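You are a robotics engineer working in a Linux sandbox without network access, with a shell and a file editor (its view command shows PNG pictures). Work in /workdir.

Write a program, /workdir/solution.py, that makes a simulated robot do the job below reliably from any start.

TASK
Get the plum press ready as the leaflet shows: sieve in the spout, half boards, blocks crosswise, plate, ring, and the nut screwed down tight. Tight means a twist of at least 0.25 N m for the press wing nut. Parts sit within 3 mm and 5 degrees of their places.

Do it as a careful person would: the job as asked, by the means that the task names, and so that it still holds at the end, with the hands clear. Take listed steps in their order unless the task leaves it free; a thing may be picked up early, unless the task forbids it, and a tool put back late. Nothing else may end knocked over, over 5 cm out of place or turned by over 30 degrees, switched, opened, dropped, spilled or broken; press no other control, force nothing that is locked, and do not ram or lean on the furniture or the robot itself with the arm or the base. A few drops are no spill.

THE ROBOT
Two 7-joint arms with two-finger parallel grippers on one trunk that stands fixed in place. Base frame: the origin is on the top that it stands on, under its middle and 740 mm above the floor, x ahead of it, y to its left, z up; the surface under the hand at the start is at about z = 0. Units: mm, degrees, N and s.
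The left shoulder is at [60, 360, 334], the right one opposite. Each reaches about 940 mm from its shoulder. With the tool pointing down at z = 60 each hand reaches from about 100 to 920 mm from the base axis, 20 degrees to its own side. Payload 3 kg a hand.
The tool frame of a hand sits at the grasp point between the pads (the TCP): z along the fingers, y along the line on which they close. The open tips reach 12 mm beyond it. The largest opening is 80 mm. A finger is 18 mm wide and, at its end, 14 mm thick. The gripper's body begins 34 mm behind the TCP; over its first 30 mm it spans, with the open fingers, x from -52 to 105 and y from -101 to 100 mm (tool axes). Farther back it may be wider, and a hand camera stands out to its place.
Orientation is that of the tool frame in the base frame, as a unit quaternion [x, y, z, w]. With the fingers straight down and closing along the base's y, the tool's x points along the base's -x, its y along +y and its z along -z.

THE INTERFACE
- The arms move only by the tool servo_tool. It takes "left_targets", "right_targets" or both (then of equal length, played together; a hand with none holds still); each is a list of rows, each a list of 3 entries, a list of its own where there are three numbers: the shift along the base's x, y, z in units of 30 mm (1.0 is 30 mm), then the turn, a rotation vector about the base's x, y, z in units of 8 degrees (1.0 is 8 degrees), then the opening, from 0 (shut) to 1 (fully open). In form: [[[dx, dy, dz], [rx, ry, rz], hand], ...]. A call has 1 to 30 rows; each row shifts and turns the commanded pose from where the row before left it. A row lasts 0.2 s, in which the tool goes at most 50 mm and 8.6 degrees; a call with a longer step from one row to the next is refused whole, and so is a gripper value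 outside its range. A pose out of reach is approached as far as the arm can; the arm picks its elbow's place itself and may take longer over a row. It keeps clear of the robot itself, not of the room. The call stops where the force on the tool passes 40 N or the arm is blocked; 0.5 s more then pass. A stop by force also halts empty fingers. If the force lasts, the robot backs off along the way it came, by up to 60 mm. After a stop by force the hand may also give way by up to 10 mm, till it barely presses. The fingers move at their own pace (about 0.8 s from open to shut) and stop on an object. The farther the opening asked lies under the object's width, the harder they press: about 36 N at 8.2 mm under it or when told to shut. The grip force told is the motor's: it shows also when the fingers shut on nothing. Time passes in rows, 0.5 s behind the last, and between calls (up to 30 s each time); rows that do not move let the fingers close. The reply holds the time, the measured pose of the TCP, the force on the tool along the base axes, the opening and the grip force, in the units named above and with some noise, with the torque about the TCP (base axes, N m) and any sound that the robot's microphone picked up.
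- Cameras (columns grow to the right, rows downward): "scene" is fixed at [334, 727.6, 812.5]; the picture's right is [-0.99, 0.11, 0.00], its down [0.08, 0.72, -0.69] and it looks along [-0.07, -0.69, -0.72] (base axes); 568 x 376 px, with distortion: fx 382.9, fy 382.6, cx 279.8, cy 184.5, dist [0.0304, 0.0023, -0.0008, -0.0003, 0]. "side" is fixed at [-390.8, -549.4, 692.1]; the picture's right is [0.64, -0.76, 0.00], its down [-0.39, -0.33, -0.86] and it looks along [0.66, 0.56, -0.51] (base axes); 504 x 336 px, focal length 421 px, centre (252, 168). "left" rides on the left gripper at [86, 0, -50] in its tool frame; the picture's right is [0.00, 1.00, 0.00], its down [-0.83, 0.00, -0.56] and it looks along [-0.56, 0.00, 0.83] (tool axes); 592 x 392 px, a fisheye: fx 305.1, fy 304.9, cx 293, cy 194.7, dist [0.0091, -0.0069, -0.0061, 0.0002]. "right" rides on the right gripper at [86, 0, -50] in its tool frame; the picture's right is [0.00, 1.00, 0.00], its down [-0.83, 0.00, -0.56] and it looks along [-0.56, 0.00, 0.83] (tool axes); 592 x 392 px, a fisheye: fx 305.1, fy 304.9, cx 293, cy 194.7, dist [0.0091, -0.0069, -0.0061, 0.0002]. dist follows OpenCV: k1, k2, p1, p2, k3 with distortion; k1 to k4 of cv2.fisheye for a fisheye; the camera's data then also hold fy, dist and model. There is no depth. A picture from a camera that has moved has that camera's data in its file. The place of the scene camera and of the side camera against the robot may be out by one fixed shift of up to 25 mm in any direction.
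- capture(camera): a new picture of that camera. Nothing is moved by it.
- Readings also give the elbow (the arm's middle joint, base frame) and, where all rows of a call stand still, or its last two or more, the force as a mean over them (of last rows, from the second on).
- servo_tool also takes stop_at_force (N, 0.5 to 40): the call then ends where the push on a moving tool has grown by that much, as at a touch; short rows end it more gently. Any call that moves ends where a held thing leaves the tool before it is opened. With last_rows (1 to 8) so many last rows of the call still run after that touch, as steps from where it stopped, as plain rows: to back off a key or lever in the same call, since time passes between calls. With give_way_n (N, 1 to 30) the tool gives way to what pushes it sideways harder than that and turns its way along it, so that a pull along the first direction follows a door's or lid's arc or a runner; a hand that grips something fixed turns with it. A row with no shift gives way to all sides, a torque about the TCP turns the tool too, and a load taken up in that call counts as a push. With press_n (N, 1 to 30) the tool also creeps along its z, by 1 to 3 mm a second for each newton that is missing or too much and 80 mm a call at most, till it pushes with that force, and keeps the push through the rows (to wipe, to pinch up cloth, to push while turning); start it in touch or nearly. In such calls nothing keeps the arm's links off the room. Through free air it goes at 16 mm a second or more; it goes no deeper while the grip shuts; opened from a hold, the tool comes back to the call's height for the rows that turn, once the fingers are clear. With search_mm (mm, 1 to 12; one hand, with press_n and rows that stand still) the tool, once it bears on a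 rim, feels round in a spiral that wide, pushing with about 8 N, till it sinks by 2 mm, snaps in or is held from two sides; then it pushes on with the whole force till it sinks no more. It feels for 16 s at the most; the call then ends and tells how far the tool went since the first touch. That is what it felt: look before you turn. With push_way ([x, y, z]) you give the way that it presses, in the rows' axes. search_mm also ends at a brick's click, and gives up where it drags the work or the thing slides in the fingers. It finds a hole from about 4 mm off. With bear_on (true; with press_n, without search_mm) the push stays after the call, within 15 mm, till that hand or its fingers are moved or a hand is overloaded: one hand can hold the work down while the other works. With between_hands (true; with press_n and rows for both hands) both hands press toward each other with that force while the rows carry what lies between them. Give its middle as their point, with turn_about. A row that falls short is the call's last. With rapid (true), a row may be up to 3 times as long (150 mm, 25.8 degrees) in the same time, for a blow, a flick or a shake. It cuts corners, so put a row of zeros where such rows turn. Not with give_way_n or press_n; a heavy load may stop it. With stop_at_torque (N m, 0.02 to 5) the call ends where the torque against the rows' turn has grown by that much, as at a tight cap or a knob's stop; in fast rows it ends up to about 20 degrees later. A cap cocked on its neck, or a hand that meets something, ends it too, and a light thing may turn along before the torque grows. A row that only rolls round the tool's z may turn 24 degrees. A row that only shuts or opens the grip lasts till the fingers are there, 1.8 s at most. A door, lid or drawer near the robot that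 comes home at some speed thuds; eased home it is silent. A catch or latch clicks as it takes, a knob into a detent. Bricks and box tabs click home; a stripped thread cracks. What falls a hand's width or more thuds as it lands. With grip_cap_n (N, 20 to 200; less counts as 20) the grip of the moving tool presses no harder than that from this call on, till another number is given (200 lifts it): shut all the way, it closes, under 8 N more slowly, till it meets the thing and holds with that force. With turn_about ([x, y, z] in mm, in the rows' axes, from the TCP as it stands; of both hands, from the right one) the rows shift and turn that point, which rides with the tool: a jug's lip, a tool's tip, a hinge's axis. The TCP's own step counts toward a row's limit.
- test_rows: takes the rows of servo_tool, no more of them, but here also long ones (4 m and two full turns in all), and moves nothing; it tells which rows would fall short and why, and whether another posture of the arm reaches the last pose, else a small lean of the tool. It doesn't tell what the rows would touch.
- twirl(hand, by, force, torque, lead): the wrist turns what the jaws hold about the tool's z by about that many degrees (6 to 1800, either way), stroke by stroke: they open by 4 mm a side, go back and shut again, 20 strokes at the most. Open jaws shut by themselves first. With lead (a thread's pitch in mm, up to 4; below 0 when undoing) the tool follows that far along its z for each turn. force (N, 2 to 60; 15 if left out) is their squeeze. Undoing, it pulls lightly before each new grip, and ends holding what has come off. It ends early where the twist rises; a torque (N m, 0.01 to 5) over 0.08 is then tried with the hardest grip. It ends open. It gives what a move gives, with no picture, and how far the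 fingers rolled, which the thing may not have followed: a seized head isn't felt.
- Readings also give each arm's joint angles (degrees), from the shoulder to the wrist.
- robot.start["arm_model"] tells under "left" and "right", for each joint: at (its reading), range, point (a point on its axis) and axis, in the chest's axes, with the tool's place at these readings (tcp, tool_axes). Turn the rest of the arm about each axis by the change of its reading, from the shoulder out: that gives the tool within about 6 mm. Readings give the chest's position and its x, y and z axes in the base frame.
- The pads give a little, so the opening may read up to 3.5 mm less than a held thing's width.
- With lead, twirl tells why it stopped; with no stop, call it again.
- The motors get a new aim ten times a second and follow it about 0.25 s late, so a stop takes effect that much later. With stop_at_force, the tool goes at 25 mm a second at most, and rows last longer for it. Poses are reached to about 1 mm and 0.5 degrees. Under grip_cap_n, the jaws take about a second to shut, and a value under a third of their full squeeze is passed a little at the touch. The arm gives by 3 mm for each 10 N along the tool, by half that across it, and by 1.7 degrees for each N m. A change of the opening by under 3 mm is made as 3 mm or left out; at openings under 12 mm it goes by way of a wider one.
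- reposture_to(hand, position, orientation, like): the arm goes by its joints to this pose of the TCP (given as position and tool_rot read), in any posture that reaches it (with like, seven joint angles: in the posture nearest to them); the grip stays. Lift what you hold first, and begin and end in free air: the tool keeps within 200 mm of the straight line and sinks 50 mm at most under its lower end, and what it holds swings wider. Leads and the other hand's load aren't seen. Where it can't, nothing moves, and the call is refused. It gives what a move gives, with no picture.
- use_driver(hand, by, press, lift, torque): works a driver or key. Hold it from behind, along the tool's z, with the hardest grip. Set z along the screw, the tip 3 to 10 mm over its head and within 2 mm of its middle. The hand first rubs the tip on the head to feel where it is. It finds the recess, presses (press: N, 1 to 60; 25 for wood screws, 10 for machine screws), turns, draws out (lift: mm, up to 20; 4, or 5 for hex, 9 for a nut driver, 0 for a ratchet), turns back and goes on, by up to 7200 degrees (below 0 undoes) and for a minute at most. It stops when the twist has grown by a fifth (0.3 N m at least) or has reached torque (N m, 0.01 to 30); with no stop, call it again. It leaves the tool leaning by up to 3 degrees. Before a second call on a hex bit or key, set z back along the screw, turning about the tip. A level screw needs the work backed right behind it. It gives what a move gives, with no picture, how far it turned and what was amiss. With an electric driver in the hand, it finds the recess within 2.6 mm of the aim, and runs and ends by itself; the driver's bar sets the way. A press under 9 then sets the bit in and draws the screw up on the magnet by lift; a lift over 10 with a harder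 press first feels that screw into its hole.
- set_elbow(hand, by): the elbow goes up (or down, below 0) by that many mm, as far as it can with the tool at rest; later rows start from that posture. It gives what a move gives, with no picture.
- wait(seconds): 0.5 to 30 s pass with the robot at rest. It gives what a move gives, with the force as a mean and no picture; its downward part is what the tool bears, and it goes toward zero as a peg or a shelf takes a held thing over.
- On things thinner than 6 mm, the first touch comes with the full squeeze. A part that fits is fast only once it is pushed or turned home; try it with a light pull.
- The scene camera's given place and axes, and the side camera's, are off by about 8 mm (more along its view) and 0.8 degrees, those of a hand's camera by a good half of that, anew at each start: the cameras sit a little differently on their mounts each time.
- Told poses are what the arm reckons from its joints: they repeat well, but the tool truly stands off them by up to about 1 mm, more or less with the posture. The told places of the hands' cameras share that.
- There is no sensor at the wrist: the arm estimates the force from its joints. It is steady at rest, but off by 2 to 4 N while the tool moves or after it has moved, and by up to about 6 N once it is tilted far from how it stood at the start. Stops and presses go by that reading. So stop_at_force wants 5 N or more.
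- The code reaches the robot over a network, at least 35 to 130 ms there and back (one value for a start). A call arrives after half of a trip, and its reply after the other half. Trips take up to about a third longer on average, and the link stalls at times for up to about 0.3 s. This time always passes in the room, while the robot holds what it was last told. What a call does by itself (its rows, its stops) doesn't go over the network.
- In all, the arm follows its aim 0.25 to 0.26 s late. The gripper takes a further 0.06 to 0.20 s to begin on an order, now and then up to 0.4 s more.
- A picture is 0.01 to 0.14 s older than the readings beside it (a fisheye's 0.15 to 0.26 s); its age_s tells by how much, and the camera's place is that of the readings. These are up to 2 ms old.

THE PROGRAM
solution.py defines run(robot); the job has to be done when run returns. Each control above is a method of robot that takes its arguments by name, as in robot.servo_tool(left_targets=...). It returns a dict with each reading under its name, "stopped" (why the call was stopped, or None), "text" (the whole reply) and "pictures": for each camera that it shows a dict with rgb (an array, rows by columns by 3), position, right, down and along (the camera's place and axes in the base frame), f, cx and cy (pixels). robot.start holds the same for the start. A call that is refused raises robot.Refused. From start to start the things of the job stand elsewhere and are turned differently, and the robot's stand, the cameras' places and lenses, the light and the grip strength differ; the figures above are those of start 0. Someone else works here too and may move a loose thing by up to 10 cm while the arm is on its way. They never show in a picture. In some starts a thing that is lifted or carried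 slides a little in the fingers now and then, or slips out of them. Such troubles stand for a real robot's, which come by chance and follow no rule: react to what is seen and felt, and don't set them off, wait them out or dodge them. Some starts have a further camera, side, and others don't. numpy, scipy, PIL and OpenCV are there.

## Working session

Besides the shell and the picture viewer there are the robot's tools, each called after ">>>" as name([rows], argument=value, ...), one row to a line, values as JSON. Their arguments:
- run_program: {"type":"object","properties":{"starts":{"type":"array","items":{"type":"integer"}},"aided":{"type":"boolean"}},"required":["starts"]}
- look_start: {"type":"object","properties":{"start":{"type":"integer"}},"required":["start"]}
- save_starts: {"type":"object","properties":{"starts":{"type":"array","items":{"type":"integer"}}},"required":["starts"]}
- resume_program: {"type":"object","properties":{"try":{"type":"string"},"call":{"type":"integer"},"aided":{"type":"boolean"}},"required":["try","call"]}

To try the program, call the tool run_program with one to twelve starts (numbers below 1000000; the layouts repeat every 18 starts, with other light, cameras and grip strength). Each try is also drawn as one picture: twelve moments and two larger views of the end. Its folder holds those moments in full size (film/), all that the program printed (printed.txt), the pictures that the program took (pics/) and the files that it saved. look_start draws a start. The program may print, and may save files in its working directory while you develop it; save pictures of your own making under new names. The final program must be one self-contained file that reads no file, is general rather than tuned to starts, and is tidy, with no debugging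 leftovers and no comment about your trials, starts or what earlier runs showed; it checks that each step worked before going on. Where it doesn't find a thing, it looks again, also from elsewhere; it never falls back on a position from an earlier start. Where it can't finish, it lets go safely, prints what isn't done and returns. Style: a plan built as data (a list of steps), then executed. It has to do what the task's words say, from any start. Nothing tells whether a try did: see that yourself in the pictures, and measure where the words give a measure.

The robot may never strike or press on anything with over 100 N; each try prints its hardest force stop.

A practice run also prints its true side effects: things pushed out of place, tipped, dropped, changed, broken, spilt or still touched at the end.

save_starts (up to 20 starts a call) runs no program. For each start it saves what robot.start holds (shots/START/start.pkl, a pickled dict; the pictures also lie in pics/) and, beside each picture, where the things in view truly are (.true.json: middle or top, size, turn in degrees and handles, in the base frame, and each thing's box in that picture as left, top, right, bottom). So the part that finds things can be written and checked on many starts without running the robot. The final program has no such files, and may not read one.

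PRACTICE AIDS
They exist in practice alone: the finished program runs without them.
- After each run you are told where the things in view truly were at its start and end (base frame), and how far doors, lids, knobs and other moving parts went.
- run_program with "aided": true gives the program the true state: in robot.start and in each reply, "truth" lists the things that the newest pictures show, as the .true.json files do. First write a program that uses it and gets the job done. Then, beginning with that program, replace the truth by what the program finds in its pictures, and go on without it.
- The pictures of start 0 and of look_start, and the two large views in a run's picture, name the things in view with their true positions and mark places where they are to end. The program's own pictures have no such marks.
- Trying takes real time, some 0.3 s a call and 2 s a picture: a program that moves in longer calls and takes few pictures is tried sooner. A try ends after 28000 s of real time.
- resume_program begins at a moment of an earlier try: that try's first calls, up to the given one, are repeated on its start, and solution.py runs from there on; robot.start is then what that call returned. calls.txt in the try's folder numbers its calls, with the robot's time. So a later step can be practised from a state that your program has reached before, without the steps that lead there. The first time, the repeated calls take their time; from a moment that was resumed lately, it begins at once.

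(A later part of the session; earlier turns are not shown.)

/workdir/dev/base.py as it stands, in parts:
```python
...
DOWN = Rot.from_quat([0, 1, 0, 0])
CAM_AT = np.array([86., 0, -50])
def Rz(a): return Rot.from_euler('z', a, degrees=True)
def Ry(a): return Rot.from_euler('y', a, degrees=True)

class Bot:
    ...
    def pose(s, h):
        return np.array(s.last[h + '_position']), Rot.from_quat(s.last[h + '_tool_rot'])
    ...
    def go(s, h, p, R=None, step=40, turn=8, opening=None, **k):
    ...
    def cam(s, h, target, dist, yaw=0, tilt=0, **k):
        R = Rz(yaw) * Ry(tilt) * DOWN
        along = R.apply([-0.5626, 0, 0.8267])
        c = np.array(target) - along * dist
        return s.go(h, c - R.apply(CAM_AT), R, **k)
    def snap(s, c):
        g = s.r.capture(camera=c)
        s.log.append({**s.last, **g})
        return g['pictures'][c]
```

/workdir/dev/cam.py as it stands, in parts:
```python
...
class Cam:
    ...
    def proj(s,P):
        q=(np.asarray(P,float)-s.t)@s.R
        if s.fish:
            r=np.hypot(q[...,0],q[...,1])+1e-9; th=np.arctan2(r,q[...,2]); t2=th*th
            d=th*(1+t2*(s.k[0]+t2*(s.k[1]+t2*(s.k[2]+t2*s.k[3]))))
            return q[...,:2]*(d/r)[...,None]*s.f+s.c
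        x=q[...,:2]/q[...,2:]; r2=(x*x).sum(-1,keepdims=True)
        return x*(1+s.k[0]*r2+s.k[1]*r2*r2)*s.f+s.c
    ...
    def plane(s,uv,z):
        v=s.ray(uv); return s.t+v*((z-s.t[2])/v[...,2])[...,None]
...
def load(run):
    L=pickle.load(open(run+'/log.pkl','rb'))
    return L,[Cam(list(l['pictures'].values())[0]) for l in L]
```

View /workdir/tmp/m0.png

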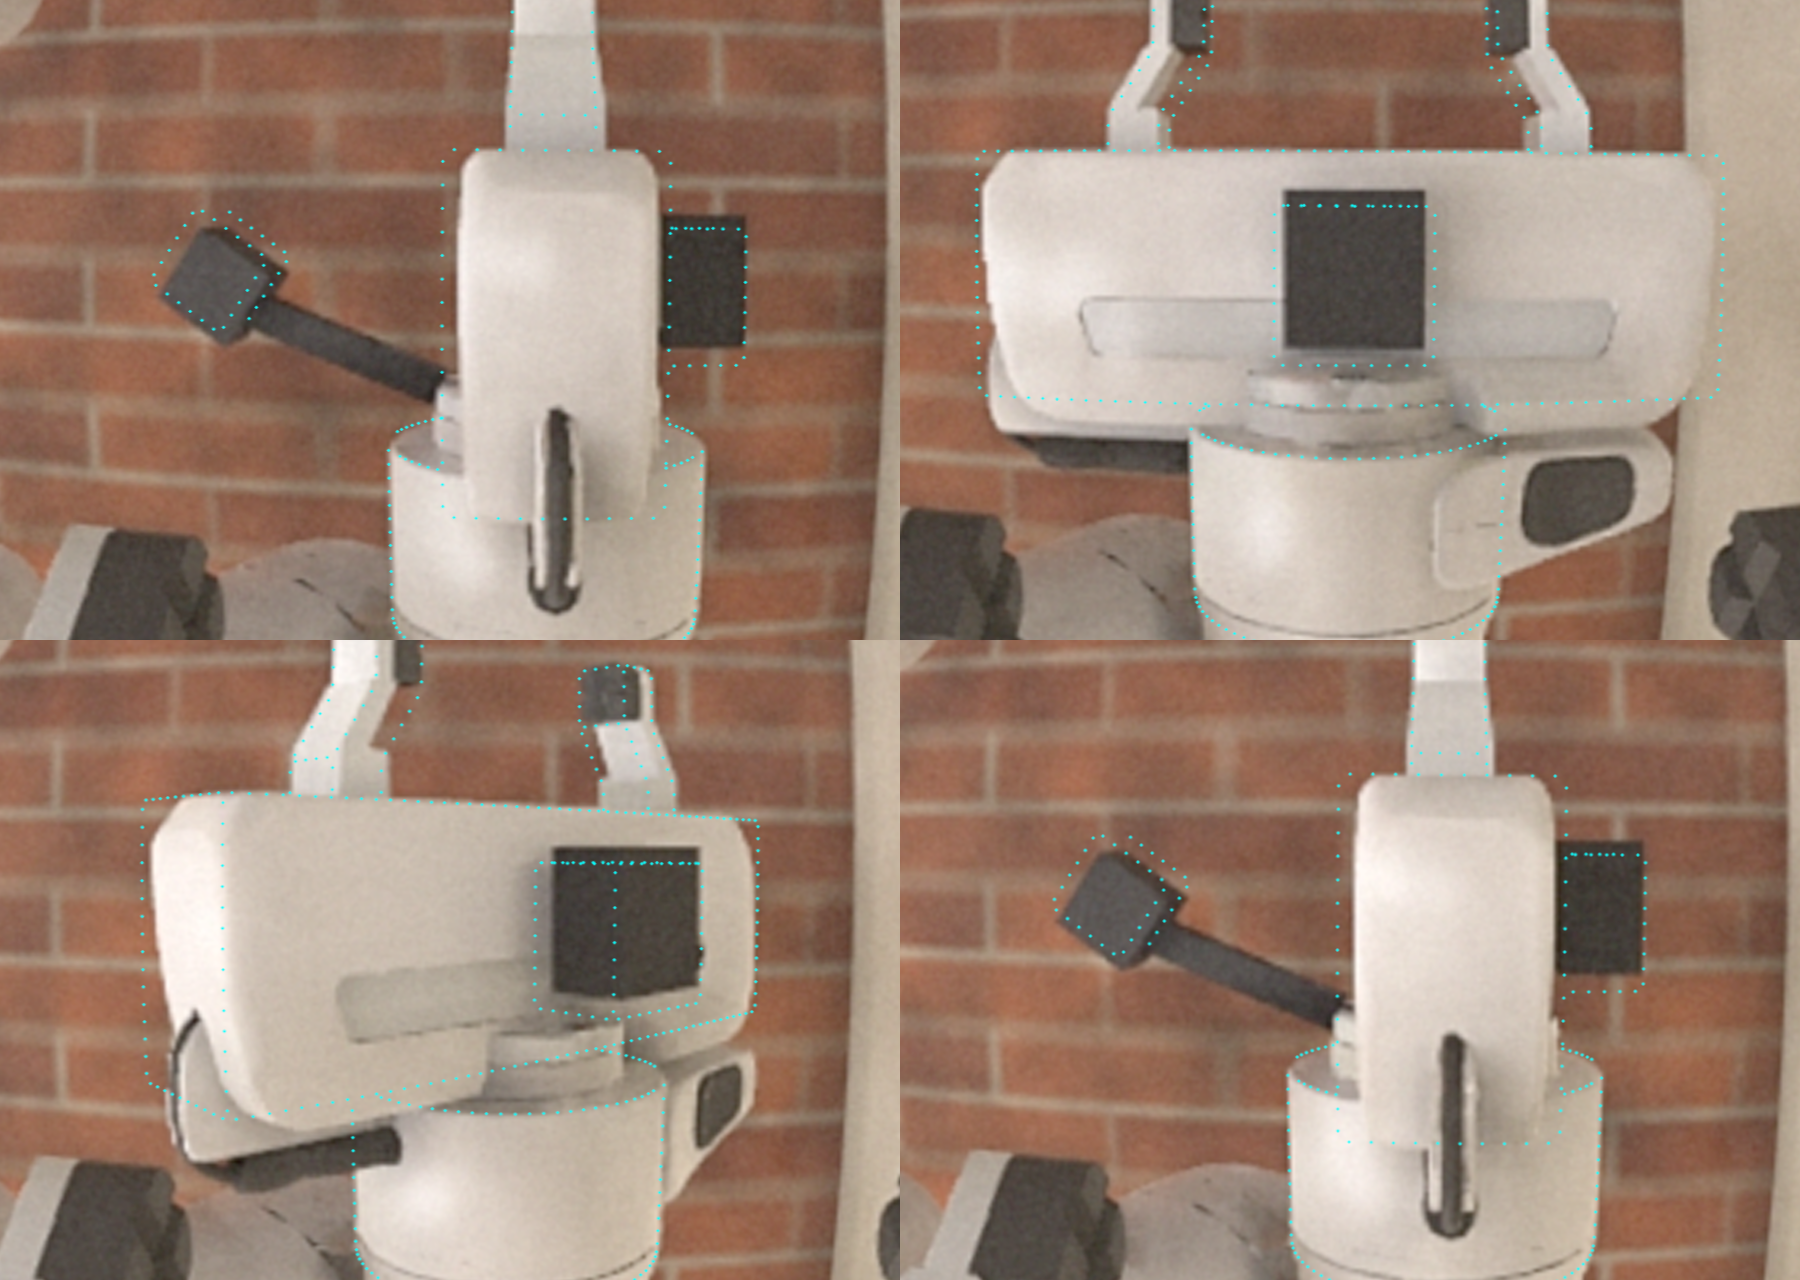

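View /workdir/tmp/m1.png

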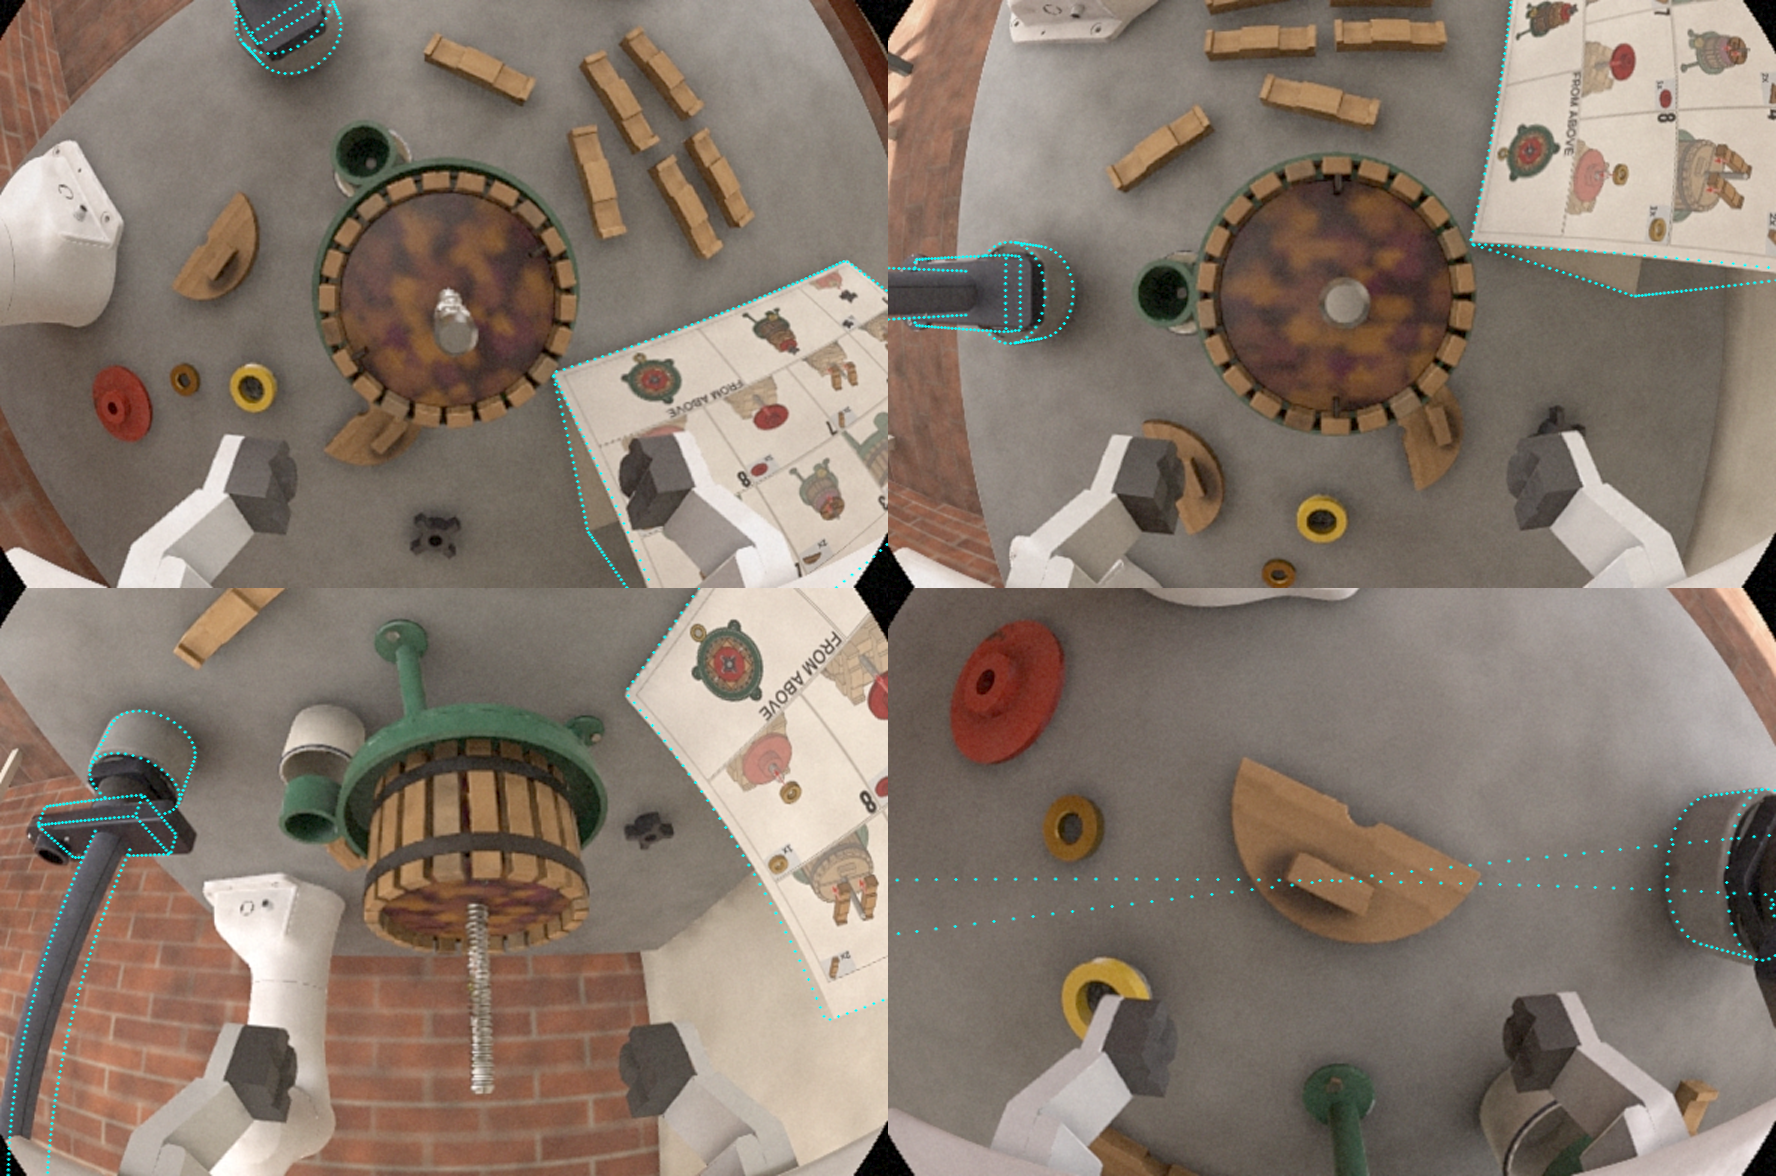

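```bash
cd /workdir
python3 - <<'EOF'
import sys; sys.path.insert(0,'dev')
from cam import *
d=pickle.load(open('shots/0/start.pkl','rb'))
c=Cam(d['pictures']['right'])
print('table corner',c.plane([100,175],0),c.plane([68,0],0),'wall/floor',c.plane([90,155],-740),c.plane([0,250],-740))
L,C=load('runs/005_start0'); c=C[15]
for u in ((640,955),(350,955)): print(c.plane(np.array(u)/1.5-[0,392],0))
EOF
cat > dev/ex5.py <<'EOF'
def run(robot):
    b = Bot(robot)
    P = PRESS[round(robot.start['left_position'][0])]
    def above(h, c):
        R = Ry(34) * DOWN
        b.go(h, np.array(c) - R.apply(CAM_AT), R); b.snap(h)
    above('left', [330, 280, 480]); above('right', [330, -280, 480])
    for h, s in (('right', -1), ('left', 1)):
        o = 'left' if h == 'right' else 'right'
        b.go(o, [330, P[1] - s * 430, 400], Ry(25) * DOWN)
        az = np.degrees(np.arctan2(P[1] - s * 360, P[0] - 60))
        for yaw, tilt, d in ((az + s * 70, 34, 260), (az + s * 70, 10, 330), (az - s * 70, 34, 260), (az - s * 70, 5, 270)):
            if yaw == az - s * 70 and tilt == 34: b.go(h, b.pose(h)[0], Rz(az) * Ry(20) * DOWN)
            b.cam(h, [*P, 170], d, yaw, tilt); b.snap(h)
        b.go(h, b.pose(h)[0] + [0, 0, 40], Rz(az) * Ry(20) * DOWN)
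        above(h, [P[0] + 10, P[1] + s * 240, 440])
    pickle.dump(b.log, open('log.pkl', 'wb'))
EOF
python3 - <<'EOF' > dev/press_tab.py
import pickle,sys
sys.path.insert(0,'dev')
from cam import *
import json
out={}
for i in range(18):
    d=pickle.load(open(f'shots/{i}/start.pkl','rb'))
    g=np.mgrid[230:430:3,-220:240:3].reshape(2,-1).T; a=np.radians(np.arange(0,360,8)); sc=0
    for n in ('scene','side'):
        c=Cam(d['pictures'][n]); I=c.rgb.astype(np.float32)+8
        G=np.clip((np.log(I[...,1]/I[...,0])-np.median(np.log(I[...,1]/I[...,0])))/.4,0,1); W=np.clip((np.log(I[...,0]/I[...,2])-np.median(np.log(I[...,0]/I[...,2])))/.5,0,1)
        for M,r,z,w in ((G,95,97,2),(W,66,174,1),(W,85,174,-.7)):
            P=np.stack([g[:,:1]+r*np.cos(a),g[:,1:]+r*np.sin(a),0*g[:,:1]+0*a+z],-1)
            sc=sc+w*cv2.remap(M.astype(np.float32),c.proj(P).astype(np.float32),None,1).mean(1)
    out[round(d['left_position'][0])]=g[sc.argmax()].tolist()
print('PRESS =',out)
EOF
cat dev/press_tab.py; cat dev/base.py dev/press_tab.py dev/ex5.py | sed "s/^        print('go'.*/        if s.last['stopped'] or np.linalg.norm(q-p)>4: print('short',h,p,q,s.last['stopped'])/" > solution.py
```

```text
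table corner [ 7.62387889e+02 -6.40834823e+02 -5.68434189e-14] [ 4.23901379e+02 -6.29229041e+02 -5.68434189e-14] wall/floor [ 1069.57012166 -1288.35140786  -740.        ] [ 1905.85101442 -2861.68718672  -740.        ]
[ 749.33888477 -693.22090892    0.        ]
[  92.47726111 -653.2075753     0.        ]
PRESS = {520: [296, -31], 458: [329, 134], 664: [305, -7], 642: [350, -34], 461: [344, 56], 534: [371, -1], 410: [350, 137], 463: [338, 152], 495: [347, -34], 635: [344, -55], 492: [344, 14], 483: [353, -136], 409: [341, -58], 574: [362, -40], 529: [368, 137], 566: [308, -13], 551: [302, -4], 482: [335, -37]}
```

```bash
cd /workdir; ls; ls dev runs; cat dev/base.py dev/ex5.py; cat dev/press_tab.py
```

```text
dev
pics
runs
shots
solution.py
start0
tmp
dev:
base.py
cam.py
dims.py
dims2.py
edge.py
ex1.py
ex2.py
ex3.py
ex4.py
ex5.py
kin.py
mont.py
press_tab.py
v1.py
v2.py
v3.py

runs:
002_start6
003_start0
004_start0
005_start0
006_start0
007_start0
008_start0
008_start1
import numpy as np, cv2, pickle, time
from scipy.spatial.transform import Rotation as Rot

DOWN = Rot.from_quat([0, 1, 0, 0])
CAM_AT = np.array([86., 0, -50])

def Rz(a): return Rot.from_euler('z', a, degrees=True)
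def Ry(a): return Rot.from_euler('y', a, degrees=True)

class Bot:
    def __init__(s, robot):
        s.r = robot; s.last = robot.start
        s.open = {h: robot.start[h + '_width'] / 80 for h in ('left', 'right')}
        s.log = []
    def pose(s, h):
        return np.array(s.last[h + '_position']), Rot.from_quat(s.last[h + '_tool_rot'])
    def rows(s, h, p, R, step=40, turn=8, opening=None):
        p0, R0 = s.pose(h)
        d = np.array(p) - p0; rv = (R * R0.inv()).as_rotvec(degrees=True)
        n = max(1, int(np.ceil(max(np.linalg.norm(d) / step, np.linalg.norm(rv) / turn))))
        if opening is not None: s.open[h] = opening
        return [[list(d / n / 30), list(rv / n / 8), float(min(1, s.open[h]))]] * n
    def go(s, h, p, R=None, step=40, turn=8, opening=None, **k):
        if R is None: R = s.pose(h)[1]
        rows = s.rows(h, p, R, step, turn, opening)
        for i in range(0, len(rows), 30):
            s.last = s.r.servo_tool(**{h + '_targets': rows[i:i + 30]}, **k)
            if s.last['stopped']: break
        q, Q = s.pose(h)
        print('go', h, np.round(p, 1), 'err', np.round(q - p, 1), np.round((Q * R.inv()).as_rotvec(degrees=True), 2), s.last['stopped'], 'F', s.last[h+'_wrist_force'], 'w', s.last[h+'_width'], 'q', s.last[h + '_joint angles'], list(s.last.get('pictures', {})))
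        return s.last
    def cam(s, h, target, dist, yaw=0, tilt=0, **k):
        R = Rz(yaw) * Ry(tilt) * DOWN
        along = R.apply([-0.5626, 0, 0.8267])
        c = np.array(target) - along * dist
        return s.go(h, c - R.apply(CAM_AT), R, **k)
    def snap(s, c):
        g = s.r.capture(camera=c)
        s.log.append({**s.last, **g})
        return g['pictures'][c]
def run(robot):
    b = Bot(robot)
    P = PRESS[round(robot.start['left_position'][0])]
    def above(h, c):
        R = Ry(34) * DOWN
        b.go(h, np.array(c) - R.apply(CAM_AT), R); b.snap(h)
    above('left', [330, 280, 480]); above('right', [330, -280, 480])
    for h, s in (('right', -1), ('left', 1)):
        o = 'left' if h == 'right' else 'right'
        b.go(o, [330, P[1] - s * 430, 400], Ry(25) * DOWN)
        az = np.degrees(np.arctan2(P[1] - s * 360, P[0] - 60))
        for yaw, tilt, d in ((az + s * 70, 34, 260), (az + s * 70, 10, 330), (az - s * 70, 34, 260), (az - s * 70, 5, 270)):
            if yaw == az - s * 70 and tilt == 34: b.go(h, b.pose(h)[0], Rz(az) * Ry(20) * DOWN)
            b.cam(h, [*P, 170], d, yaw, tilt); b.snap(h)
        b.go(h, b.pose(h)[0] + [0, 0, 40], Rz(az) * Ry(20) * DOWN)
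        above(h, [P[0] + 10, P[1] + s * 240, 440])
    pickle.dump(b.log, open('log.pkl', 'wb'))
PRESS = {520: [296, -31], 458: [329, 134], 664: [305, -7], 642: [350, -34], 461: [344, 56], 534: [371, -1], 410: [350, 137], 463: [338, 152], 495: [347, -34], 635: [344, -55], 492: [344, 14], 483: [353, -136], 409: [341, -58], 574: [362, -40], 529: [368, 137], 566: [308, -13], 551: [302, -4], 482: [335, -37]}
```

```bash
cd /workdir/dev; cat cam.py kin.py edge.py
```

```text
import numpy as np, cv2, pickle
from scipy.spatial.transform import Rotation as Rot
from scipy.optimize import least_squares
class Cam:
    def __init__(s, p, cal=np.zeros(6)):
        s.p=p; s.rgb=p['rgb']
        s.R0=np.array([p['right'],p['down'],p['along']]).T
        u,_,vt=np.linalg.svd(s.R0); s.R0=u@vt
        s.t0=np.array(p['position'],float)
        s.f=np.array([p['f'],p.get('fy',p['f'])]); s.c=np.array([p['cx'],p['cy']])
        s.k=np.array(p.get('dist',[0]*5),float); s.fish=p.get('model')=='fisheye'
        s.set(cal)
    def set(s,cal):
        s.R=s.R0@Rot.from_rotvec(cal[3:6],degrees=True).as_matrix(); s.t=s.t0+s.R0@cal[:3]; return s
    def proj(s,P):
        q=(np.asarray(P,float)-s.t)@s.R
        if s.fish:
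            r=np.hypot(q[...,0],q[...,1])+1e-9; th=np.arctan2(r,q[...,2]); t2=th*th
            d=th*(1+t2*(s.k[0]+t2*(s.k[1]+t2*(s.k[2]+t2*s.k[3]))))
            return q[...,:2]*(d/r)[...,None]*s.f+s.c
        x=q[...,:2]/q[...,2:]; r2=(x*x).sum(-1,keepdims=True)
        return x*(1+s.k[0]*r2+s.k[1]*r2*r2)*s.f+s.c
    def ray(s,uv):
        x=(np.asarray(uv,float)-s.c)/s.f; d=np.linalg.norm(x,axis=-1)+1e-9
        if s.fish:
            th=d.copy()
            for _ in range(8):
                t2=th*th; th=d/(1+t2*(s.k[0]+t2*(s.k[1]+t2*(s.k[2]+t2*s.k[3]))))
        else:
            r=d.copy()
            for _ in range(8): r=d/(1+s.k[0]*r*r+s.k[1]*r**4)
            th=np.arctan(r)
        v=np.concatenate([x*(np.sin(th)/d)[...,None],np.cos(th)[...,None]],-1)
        return v@s.R.T
    def plane(s,uv,z):
        v=s.ray(uv); return s.t+v*((z-s.t[2])/v[...,2])[...,None]
def tri(cams,uvs):
    A=np.zeros((3,3));b=np.zeros(3)
    for c,u in zip(cams,uvs):
        v=c.ray(u); M=np.eye(3)-np.outer(v,v); A+=M; b+=M@c.t
    X=np.linalg.solve(A,b)
    return X,[float(np.linalg.norm(c.proj(X)-u)) for c,u in zip(cams,uvs)]
def load(run):
    L=pickle.load(open(run+'/log.pkl','rb'))
    return L,[Cam(list(l['pictures'].values())[0]) for l in L]
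import numpy as np
from scipy.spatial.transform import Rotation as Rot
class Kin:
    def __init__(s, start, hand):
        m = start['arm_model'][hand]
        A = np.array(start['chest axes']).T; o = np.array(start['chest position'])
        s.at = np.array(m['at']); s.lo, s.hi = np.array(m['range']).T
        s.pt = np.array(m['point']) @ A.T + o; s.ax = np.array(m['axis']) @ A.T
        s.ax /= np.linalg.norm(s.ax, axis=1, keepdims=True)
        s.tcp = A @ m['tcp'] + o; s.R = A @ np.array(m['tool_axes']).T
    def fk(s, q):
        q = np.atleast_2d(q); n = len(q)
        R = np.tile(np.eye(3), (n, 1, 1)); t = np.zeros((n, 3)); P = []; W = []
        for j in range(7):
            P.append(R @ s.pt[j] + t); W.append(R @ s.ax[j])
            D = Rot.from_rotvec(np.radians(q[:, j] - s.at[j])[:, None] * s.ax[j]).as_matrix()
            R = R @ D; t = P[-1] - R @ s.pt[j]
        return R @ s.tcp + t, R @ s.R, np.stack(P, 1), np.stack(W, 1)
    def ik(s, p, R, q, it=60, margin=0):
        q = np.array(np.atleast_2d(q), float); lo, hi = s.lo + margin, s.hi - margin
        for _ in range(it):
            x, Q, P, W = s.fk(q)
            e = np.concatenate([(p - x) / 300, Rot.from_matrix(R @ Q.transpose(0, 2, 1)).as_rotvec()], 1)
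            J = np.concatenate([np.cross(W, x[:, None] - P) / 300, W], 2).transpose(0, 2, 1)
            for k in range(2):
                d = (J.transpose(0, 2, 1) @ np.linalg.solve(J @ J.transpose(0, 2, 1) + 1e-3 * np.eye(6), e[..., None]))[..., 0]
                J = J * ~(((q <= lo) & (d < 0)) | ((q >= hi) & (d > 0)))[:, None]
            d /= np.maximum(1, np.abs(d).max(1, keepdims=True) / .35)
            q = np.clip(q + np.degrees(d), lo, hi)
        return q, np.linalg.norm(e, axis=1) * 300
import numpy as np, cv2
from scipy.spatial.transform import Rotation as Rot

def pose(p=(0, 0, 0), yaw=0.0, tilt=0.0, roll=0.0):
    T = np.eye(4)
    T[:3, :3] = Rot.from_euler('ZYX', [yaw, tilt, roll], degrees=True).as_matrix(); T[:3, 3] = p
    return T
def twist(v):
    T = np.eye(4); T[:3, :3] = Rot.from_rotvec(v[3:6], degrees=True).as_matrix(); T[:3, 3] = v[:3]
    return T
def inv(T):
    U = np.eye(4); U[:3, :3] = T[:3, :3].T; U[:3, 3] = -T[:3, :3].T @ T[:3, 3]
    return U
def put(T, P): return P @ T[:3, :3].T + T[:3, 3]
def unit(v): return v / (np.linalg.norm(v, axis=-1, keepdims=True) + 1e-12)
def arc(r, a0=0, a1=None, at=(0, 0), n=40):
    a = np.radians(np.linspace(a0, a0 + 360, n, endpoint=False) if a1 is None else np.linspace(a0, a1, n))
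    return np.c_[np.cos(a), np.sin(a)] * r + at
def rect(x0, x1, y0, y1, yaw=0):
    return np.array([[x0, y0], [x1, y0], [x1, y1], [x0, y1]], float) @ pose(yaw=yaw)[:2, :2].T

class Prism:
    def __init__(s, loops, z0, z1, at=np.eye(4), show='tbv'):
        s.loops, s.z0, s.z1, s.at, s.show = [np.array(l, float) for l in loops], z0, z1, at, show
        s.a = np.vstack(s.loops); s.e = np.vstack([np.roll(l, -1, 0) - l for l in s.loops])
    def hides(s, P, eye):
        U = inv(s.at); P = put(U, P); D = put(U, eye) - P
        D = np.where(np.abs(D) < 1e-7, 1e-7, D)
        ta, tb = (s.z0 - P[:, 2]) / D[:, 2], (s.z1 - P[:, 2]) / D[:, 2]
        t0, t1 = np.maximum(np.minimum(ta, tb), 0), np.minimum(np.maximum(ta, tb), 1)
        out = np.zeros(len(P), bool); k = np.flatnonzero(t1 > t0)
        P, D, t0, t1 = P[k], D[k], t0[k, None], t1[k, None]
        wx, wy = s.a[:, 0] - P[:, :1], s.a[:, 1] - P[:, 1:2]
        den = D[:, :1] * s.e[:, 1] - D[:, 1:2] * s.e[:, 0] + 1e-15
        t = (wx * s.e[:, 1] - wy * s.e[:, 0]) / den; u = (wx * D[:, 1:2] - wy * D[:, :1]) / den
        cut = (u >= 0) & (u < 1) & (t > t0)
        out[k] = (cut.sum(1) % 2 == 1) | (cut & (t < t1)).any(1)
        return out
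    def edges(s, step, counts=None):
        rows = []; up = np.array([0, 0, 1.]); s.counts = []
        def count(length):
            s.counts.append(counts[len(s.counts)] if counts else max(1, int(round(length / step)))); return s.counts[-1]
        for l in s.loops:
            e = np.roll(l, -1, 0) - l; d = np.c_[unit(e), np.zeros(len(e))]; n = np.cross(d, up)
            for i in range(len(l)):
                m = count(np.hypot(*e[i]))
                for f in (np.arange(m) + .5) / m:
                    for c, z, k in (('t', s.z1, 1), ('b', s.z0, -1)):
                        if c in s.show: rows.append([[*(l[i] + f * e[i]), z], d[i], n[i], k * up])
                m = count(s.z1 - s.z0)
                if 'v' in s.show and np.cross(d[i - 1], d[i])[2] > 0:
                    for f in (np.arange(m) + .5) / m:
                        rows.append([[*l[i], s.z0 + f * (s.z1 - s.z0)], up, n[i - 1], n[i]])
        E = np.array(rows, float).reshape(-1, 4, 3) @ s.at[:3, :3].T
        E[:, 0] += s.at[:3, 3]
        return E

class Shape:
    def __init__(s, prisms, step=3.0, like=None):
        s.prisms = prisms
        E = np.vstack([p.edges(step, like.prisms[i].counts if like else None) for i, p in enumerate(prisms)])
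        if like: s.keep = like.keep
        else:
            s.keep = np.ones(len(E), bool); smooth = (E[:, 2] * E[:, 3]).sum(1) > .9
            for a, b in ((1, 1), (1, -1), (-1, 1)):
                Q = E[:, 0] + .3 * (a * E[:, 2] + b * E[:, 3])
                s.keep &= ~s.hides(Q, Q + [1e-3, 2e-3, 1.5e-3]) | (smooth & (a != b))
        s.P, s.T, s.A, s.B = E[s.keep].transpose(1, 0, 2)
        s.smooth = (s.A * s.B).sum(1) > .9
    def hides(s, P, eye):
        out = np.zeros(len(P), bool)
        for p in s.prisms: out |= p.hides(P, eye)
        return out
    def seen(s, T, eye, others=()):
        e = put(inv(T), eye); v = unit(e - s.P); fa, fb = (v * s.A).sum(1), (v * s.B).sum(1)
        k = np.flatnonzero(np.where(s.smooth, fa * fb < 0, np.maximum(fa, fb) > 0) & (np.abs((v * s.T).sum(1)) < .93))
        Q = s.P[k] + .3 * (s.A[k] + s.B[k]); ok = ~s.hides(Q, e)
        for shape, U in others:
            V = inv(U); ok &= ~shape.hides(put(V @ T, Q), put(V, eye))
        return k[ok], (fa * fb < 0)[k[ok]]

MIX = np.array([[.3, .35, .15], [.7, 0, -.7], [.4, -.8, .4]], np.float32)
def features(rgb): return rgb.astype(np.float32) @ MIX.T
def probe(F, uv, n, reach):
    s = np.arange(-reach - 1.5, reach + 1.51, .5); t = n[:, ::-1] * [1, -1]
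    prof = 0
    for k in (-1, 0, 1):
        X = (uv[:, None] + s[:, None] * n[:, None] + k * t[:, None]).astype(np.float32)
        prof = prof + cv2.remap(F, X, None, cv2.INTER_CUBIC, borderMode=cv2.BORDER_REPLICATE) / 3
    g = np.linalg.norm(prof[:, 4:] + prof[:, 3:-1] - prof[:, 1:-3] - prof[:, :-4], axis=2) / 2; s = s[2:-2]
    peak = (g[:, 1:-1] >= g[:, :-2]) & (g[:, 1:-1] > g[:, 2:])
    w = peak * g[:, 1:-1] / (1 + (s[1:-1] / (.6 * reach)) ** 2)
    j = w.argmax(1) + 1; i = np.arange(len(j)); a, b, c = g[i, j - 1], g[i, j], g[i, j + 1]
    return s[j] + .25 * np.clip((a - c) / (a - 2 * b + c - 1e-6), -1, 1), b * peak.any(1)
def measure(cam, F, shape, T, reach, others=()):
    k, sil = shape.seen(T, cam.t, others)
    uv = cam.proj(put(T, shape.P[k])); t = unit(cam.proj(put(T, shape.P[k] + .3 * shape.T[k])) - uv); n = t[:, ::-1] * [1, -1]
    ok = (uv > 6).all(1) & (uv < np.array(F.shape[1::-1]) - 6).all(1) & (np.linalg.norm(uv - cam.c, axis=1) < 300)
    k, uv, n = k[ok], uv[ok], n[ok]
    if not len(k): return k, uv, n, np.zeros(0)
    d, g = probe(F, uv, n, reach)
    return k, uv + d[:, None] * n, n, g
def draw(cam, items, sc=3, box=None, others=()):
    im = cv2.resize(cam.rgb[..., ::-1], None, fx=sc, fy=sc, interpolation=cv2.INTER_CUBIC); al = []
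    for shape, T in items:
        k, _ = shape.seen(T, cam.t, others); uv = (cam.proj(put(T, shape.P[k])) + .5) * sc - .5; al.append(uv)
        for u in uv: cv2.circle(im, tuple(np.round(u * 8).astype(int)), 7, (255, 255, 0), -1, cv2.LINE_AA, 3)
    if box:
        al = np.vstack(al); c = ((al.min(0) + al.max(0)) / 2); im = cv2.getRectSubPix(im, box, tuple(map(float, c)))
    return im
```

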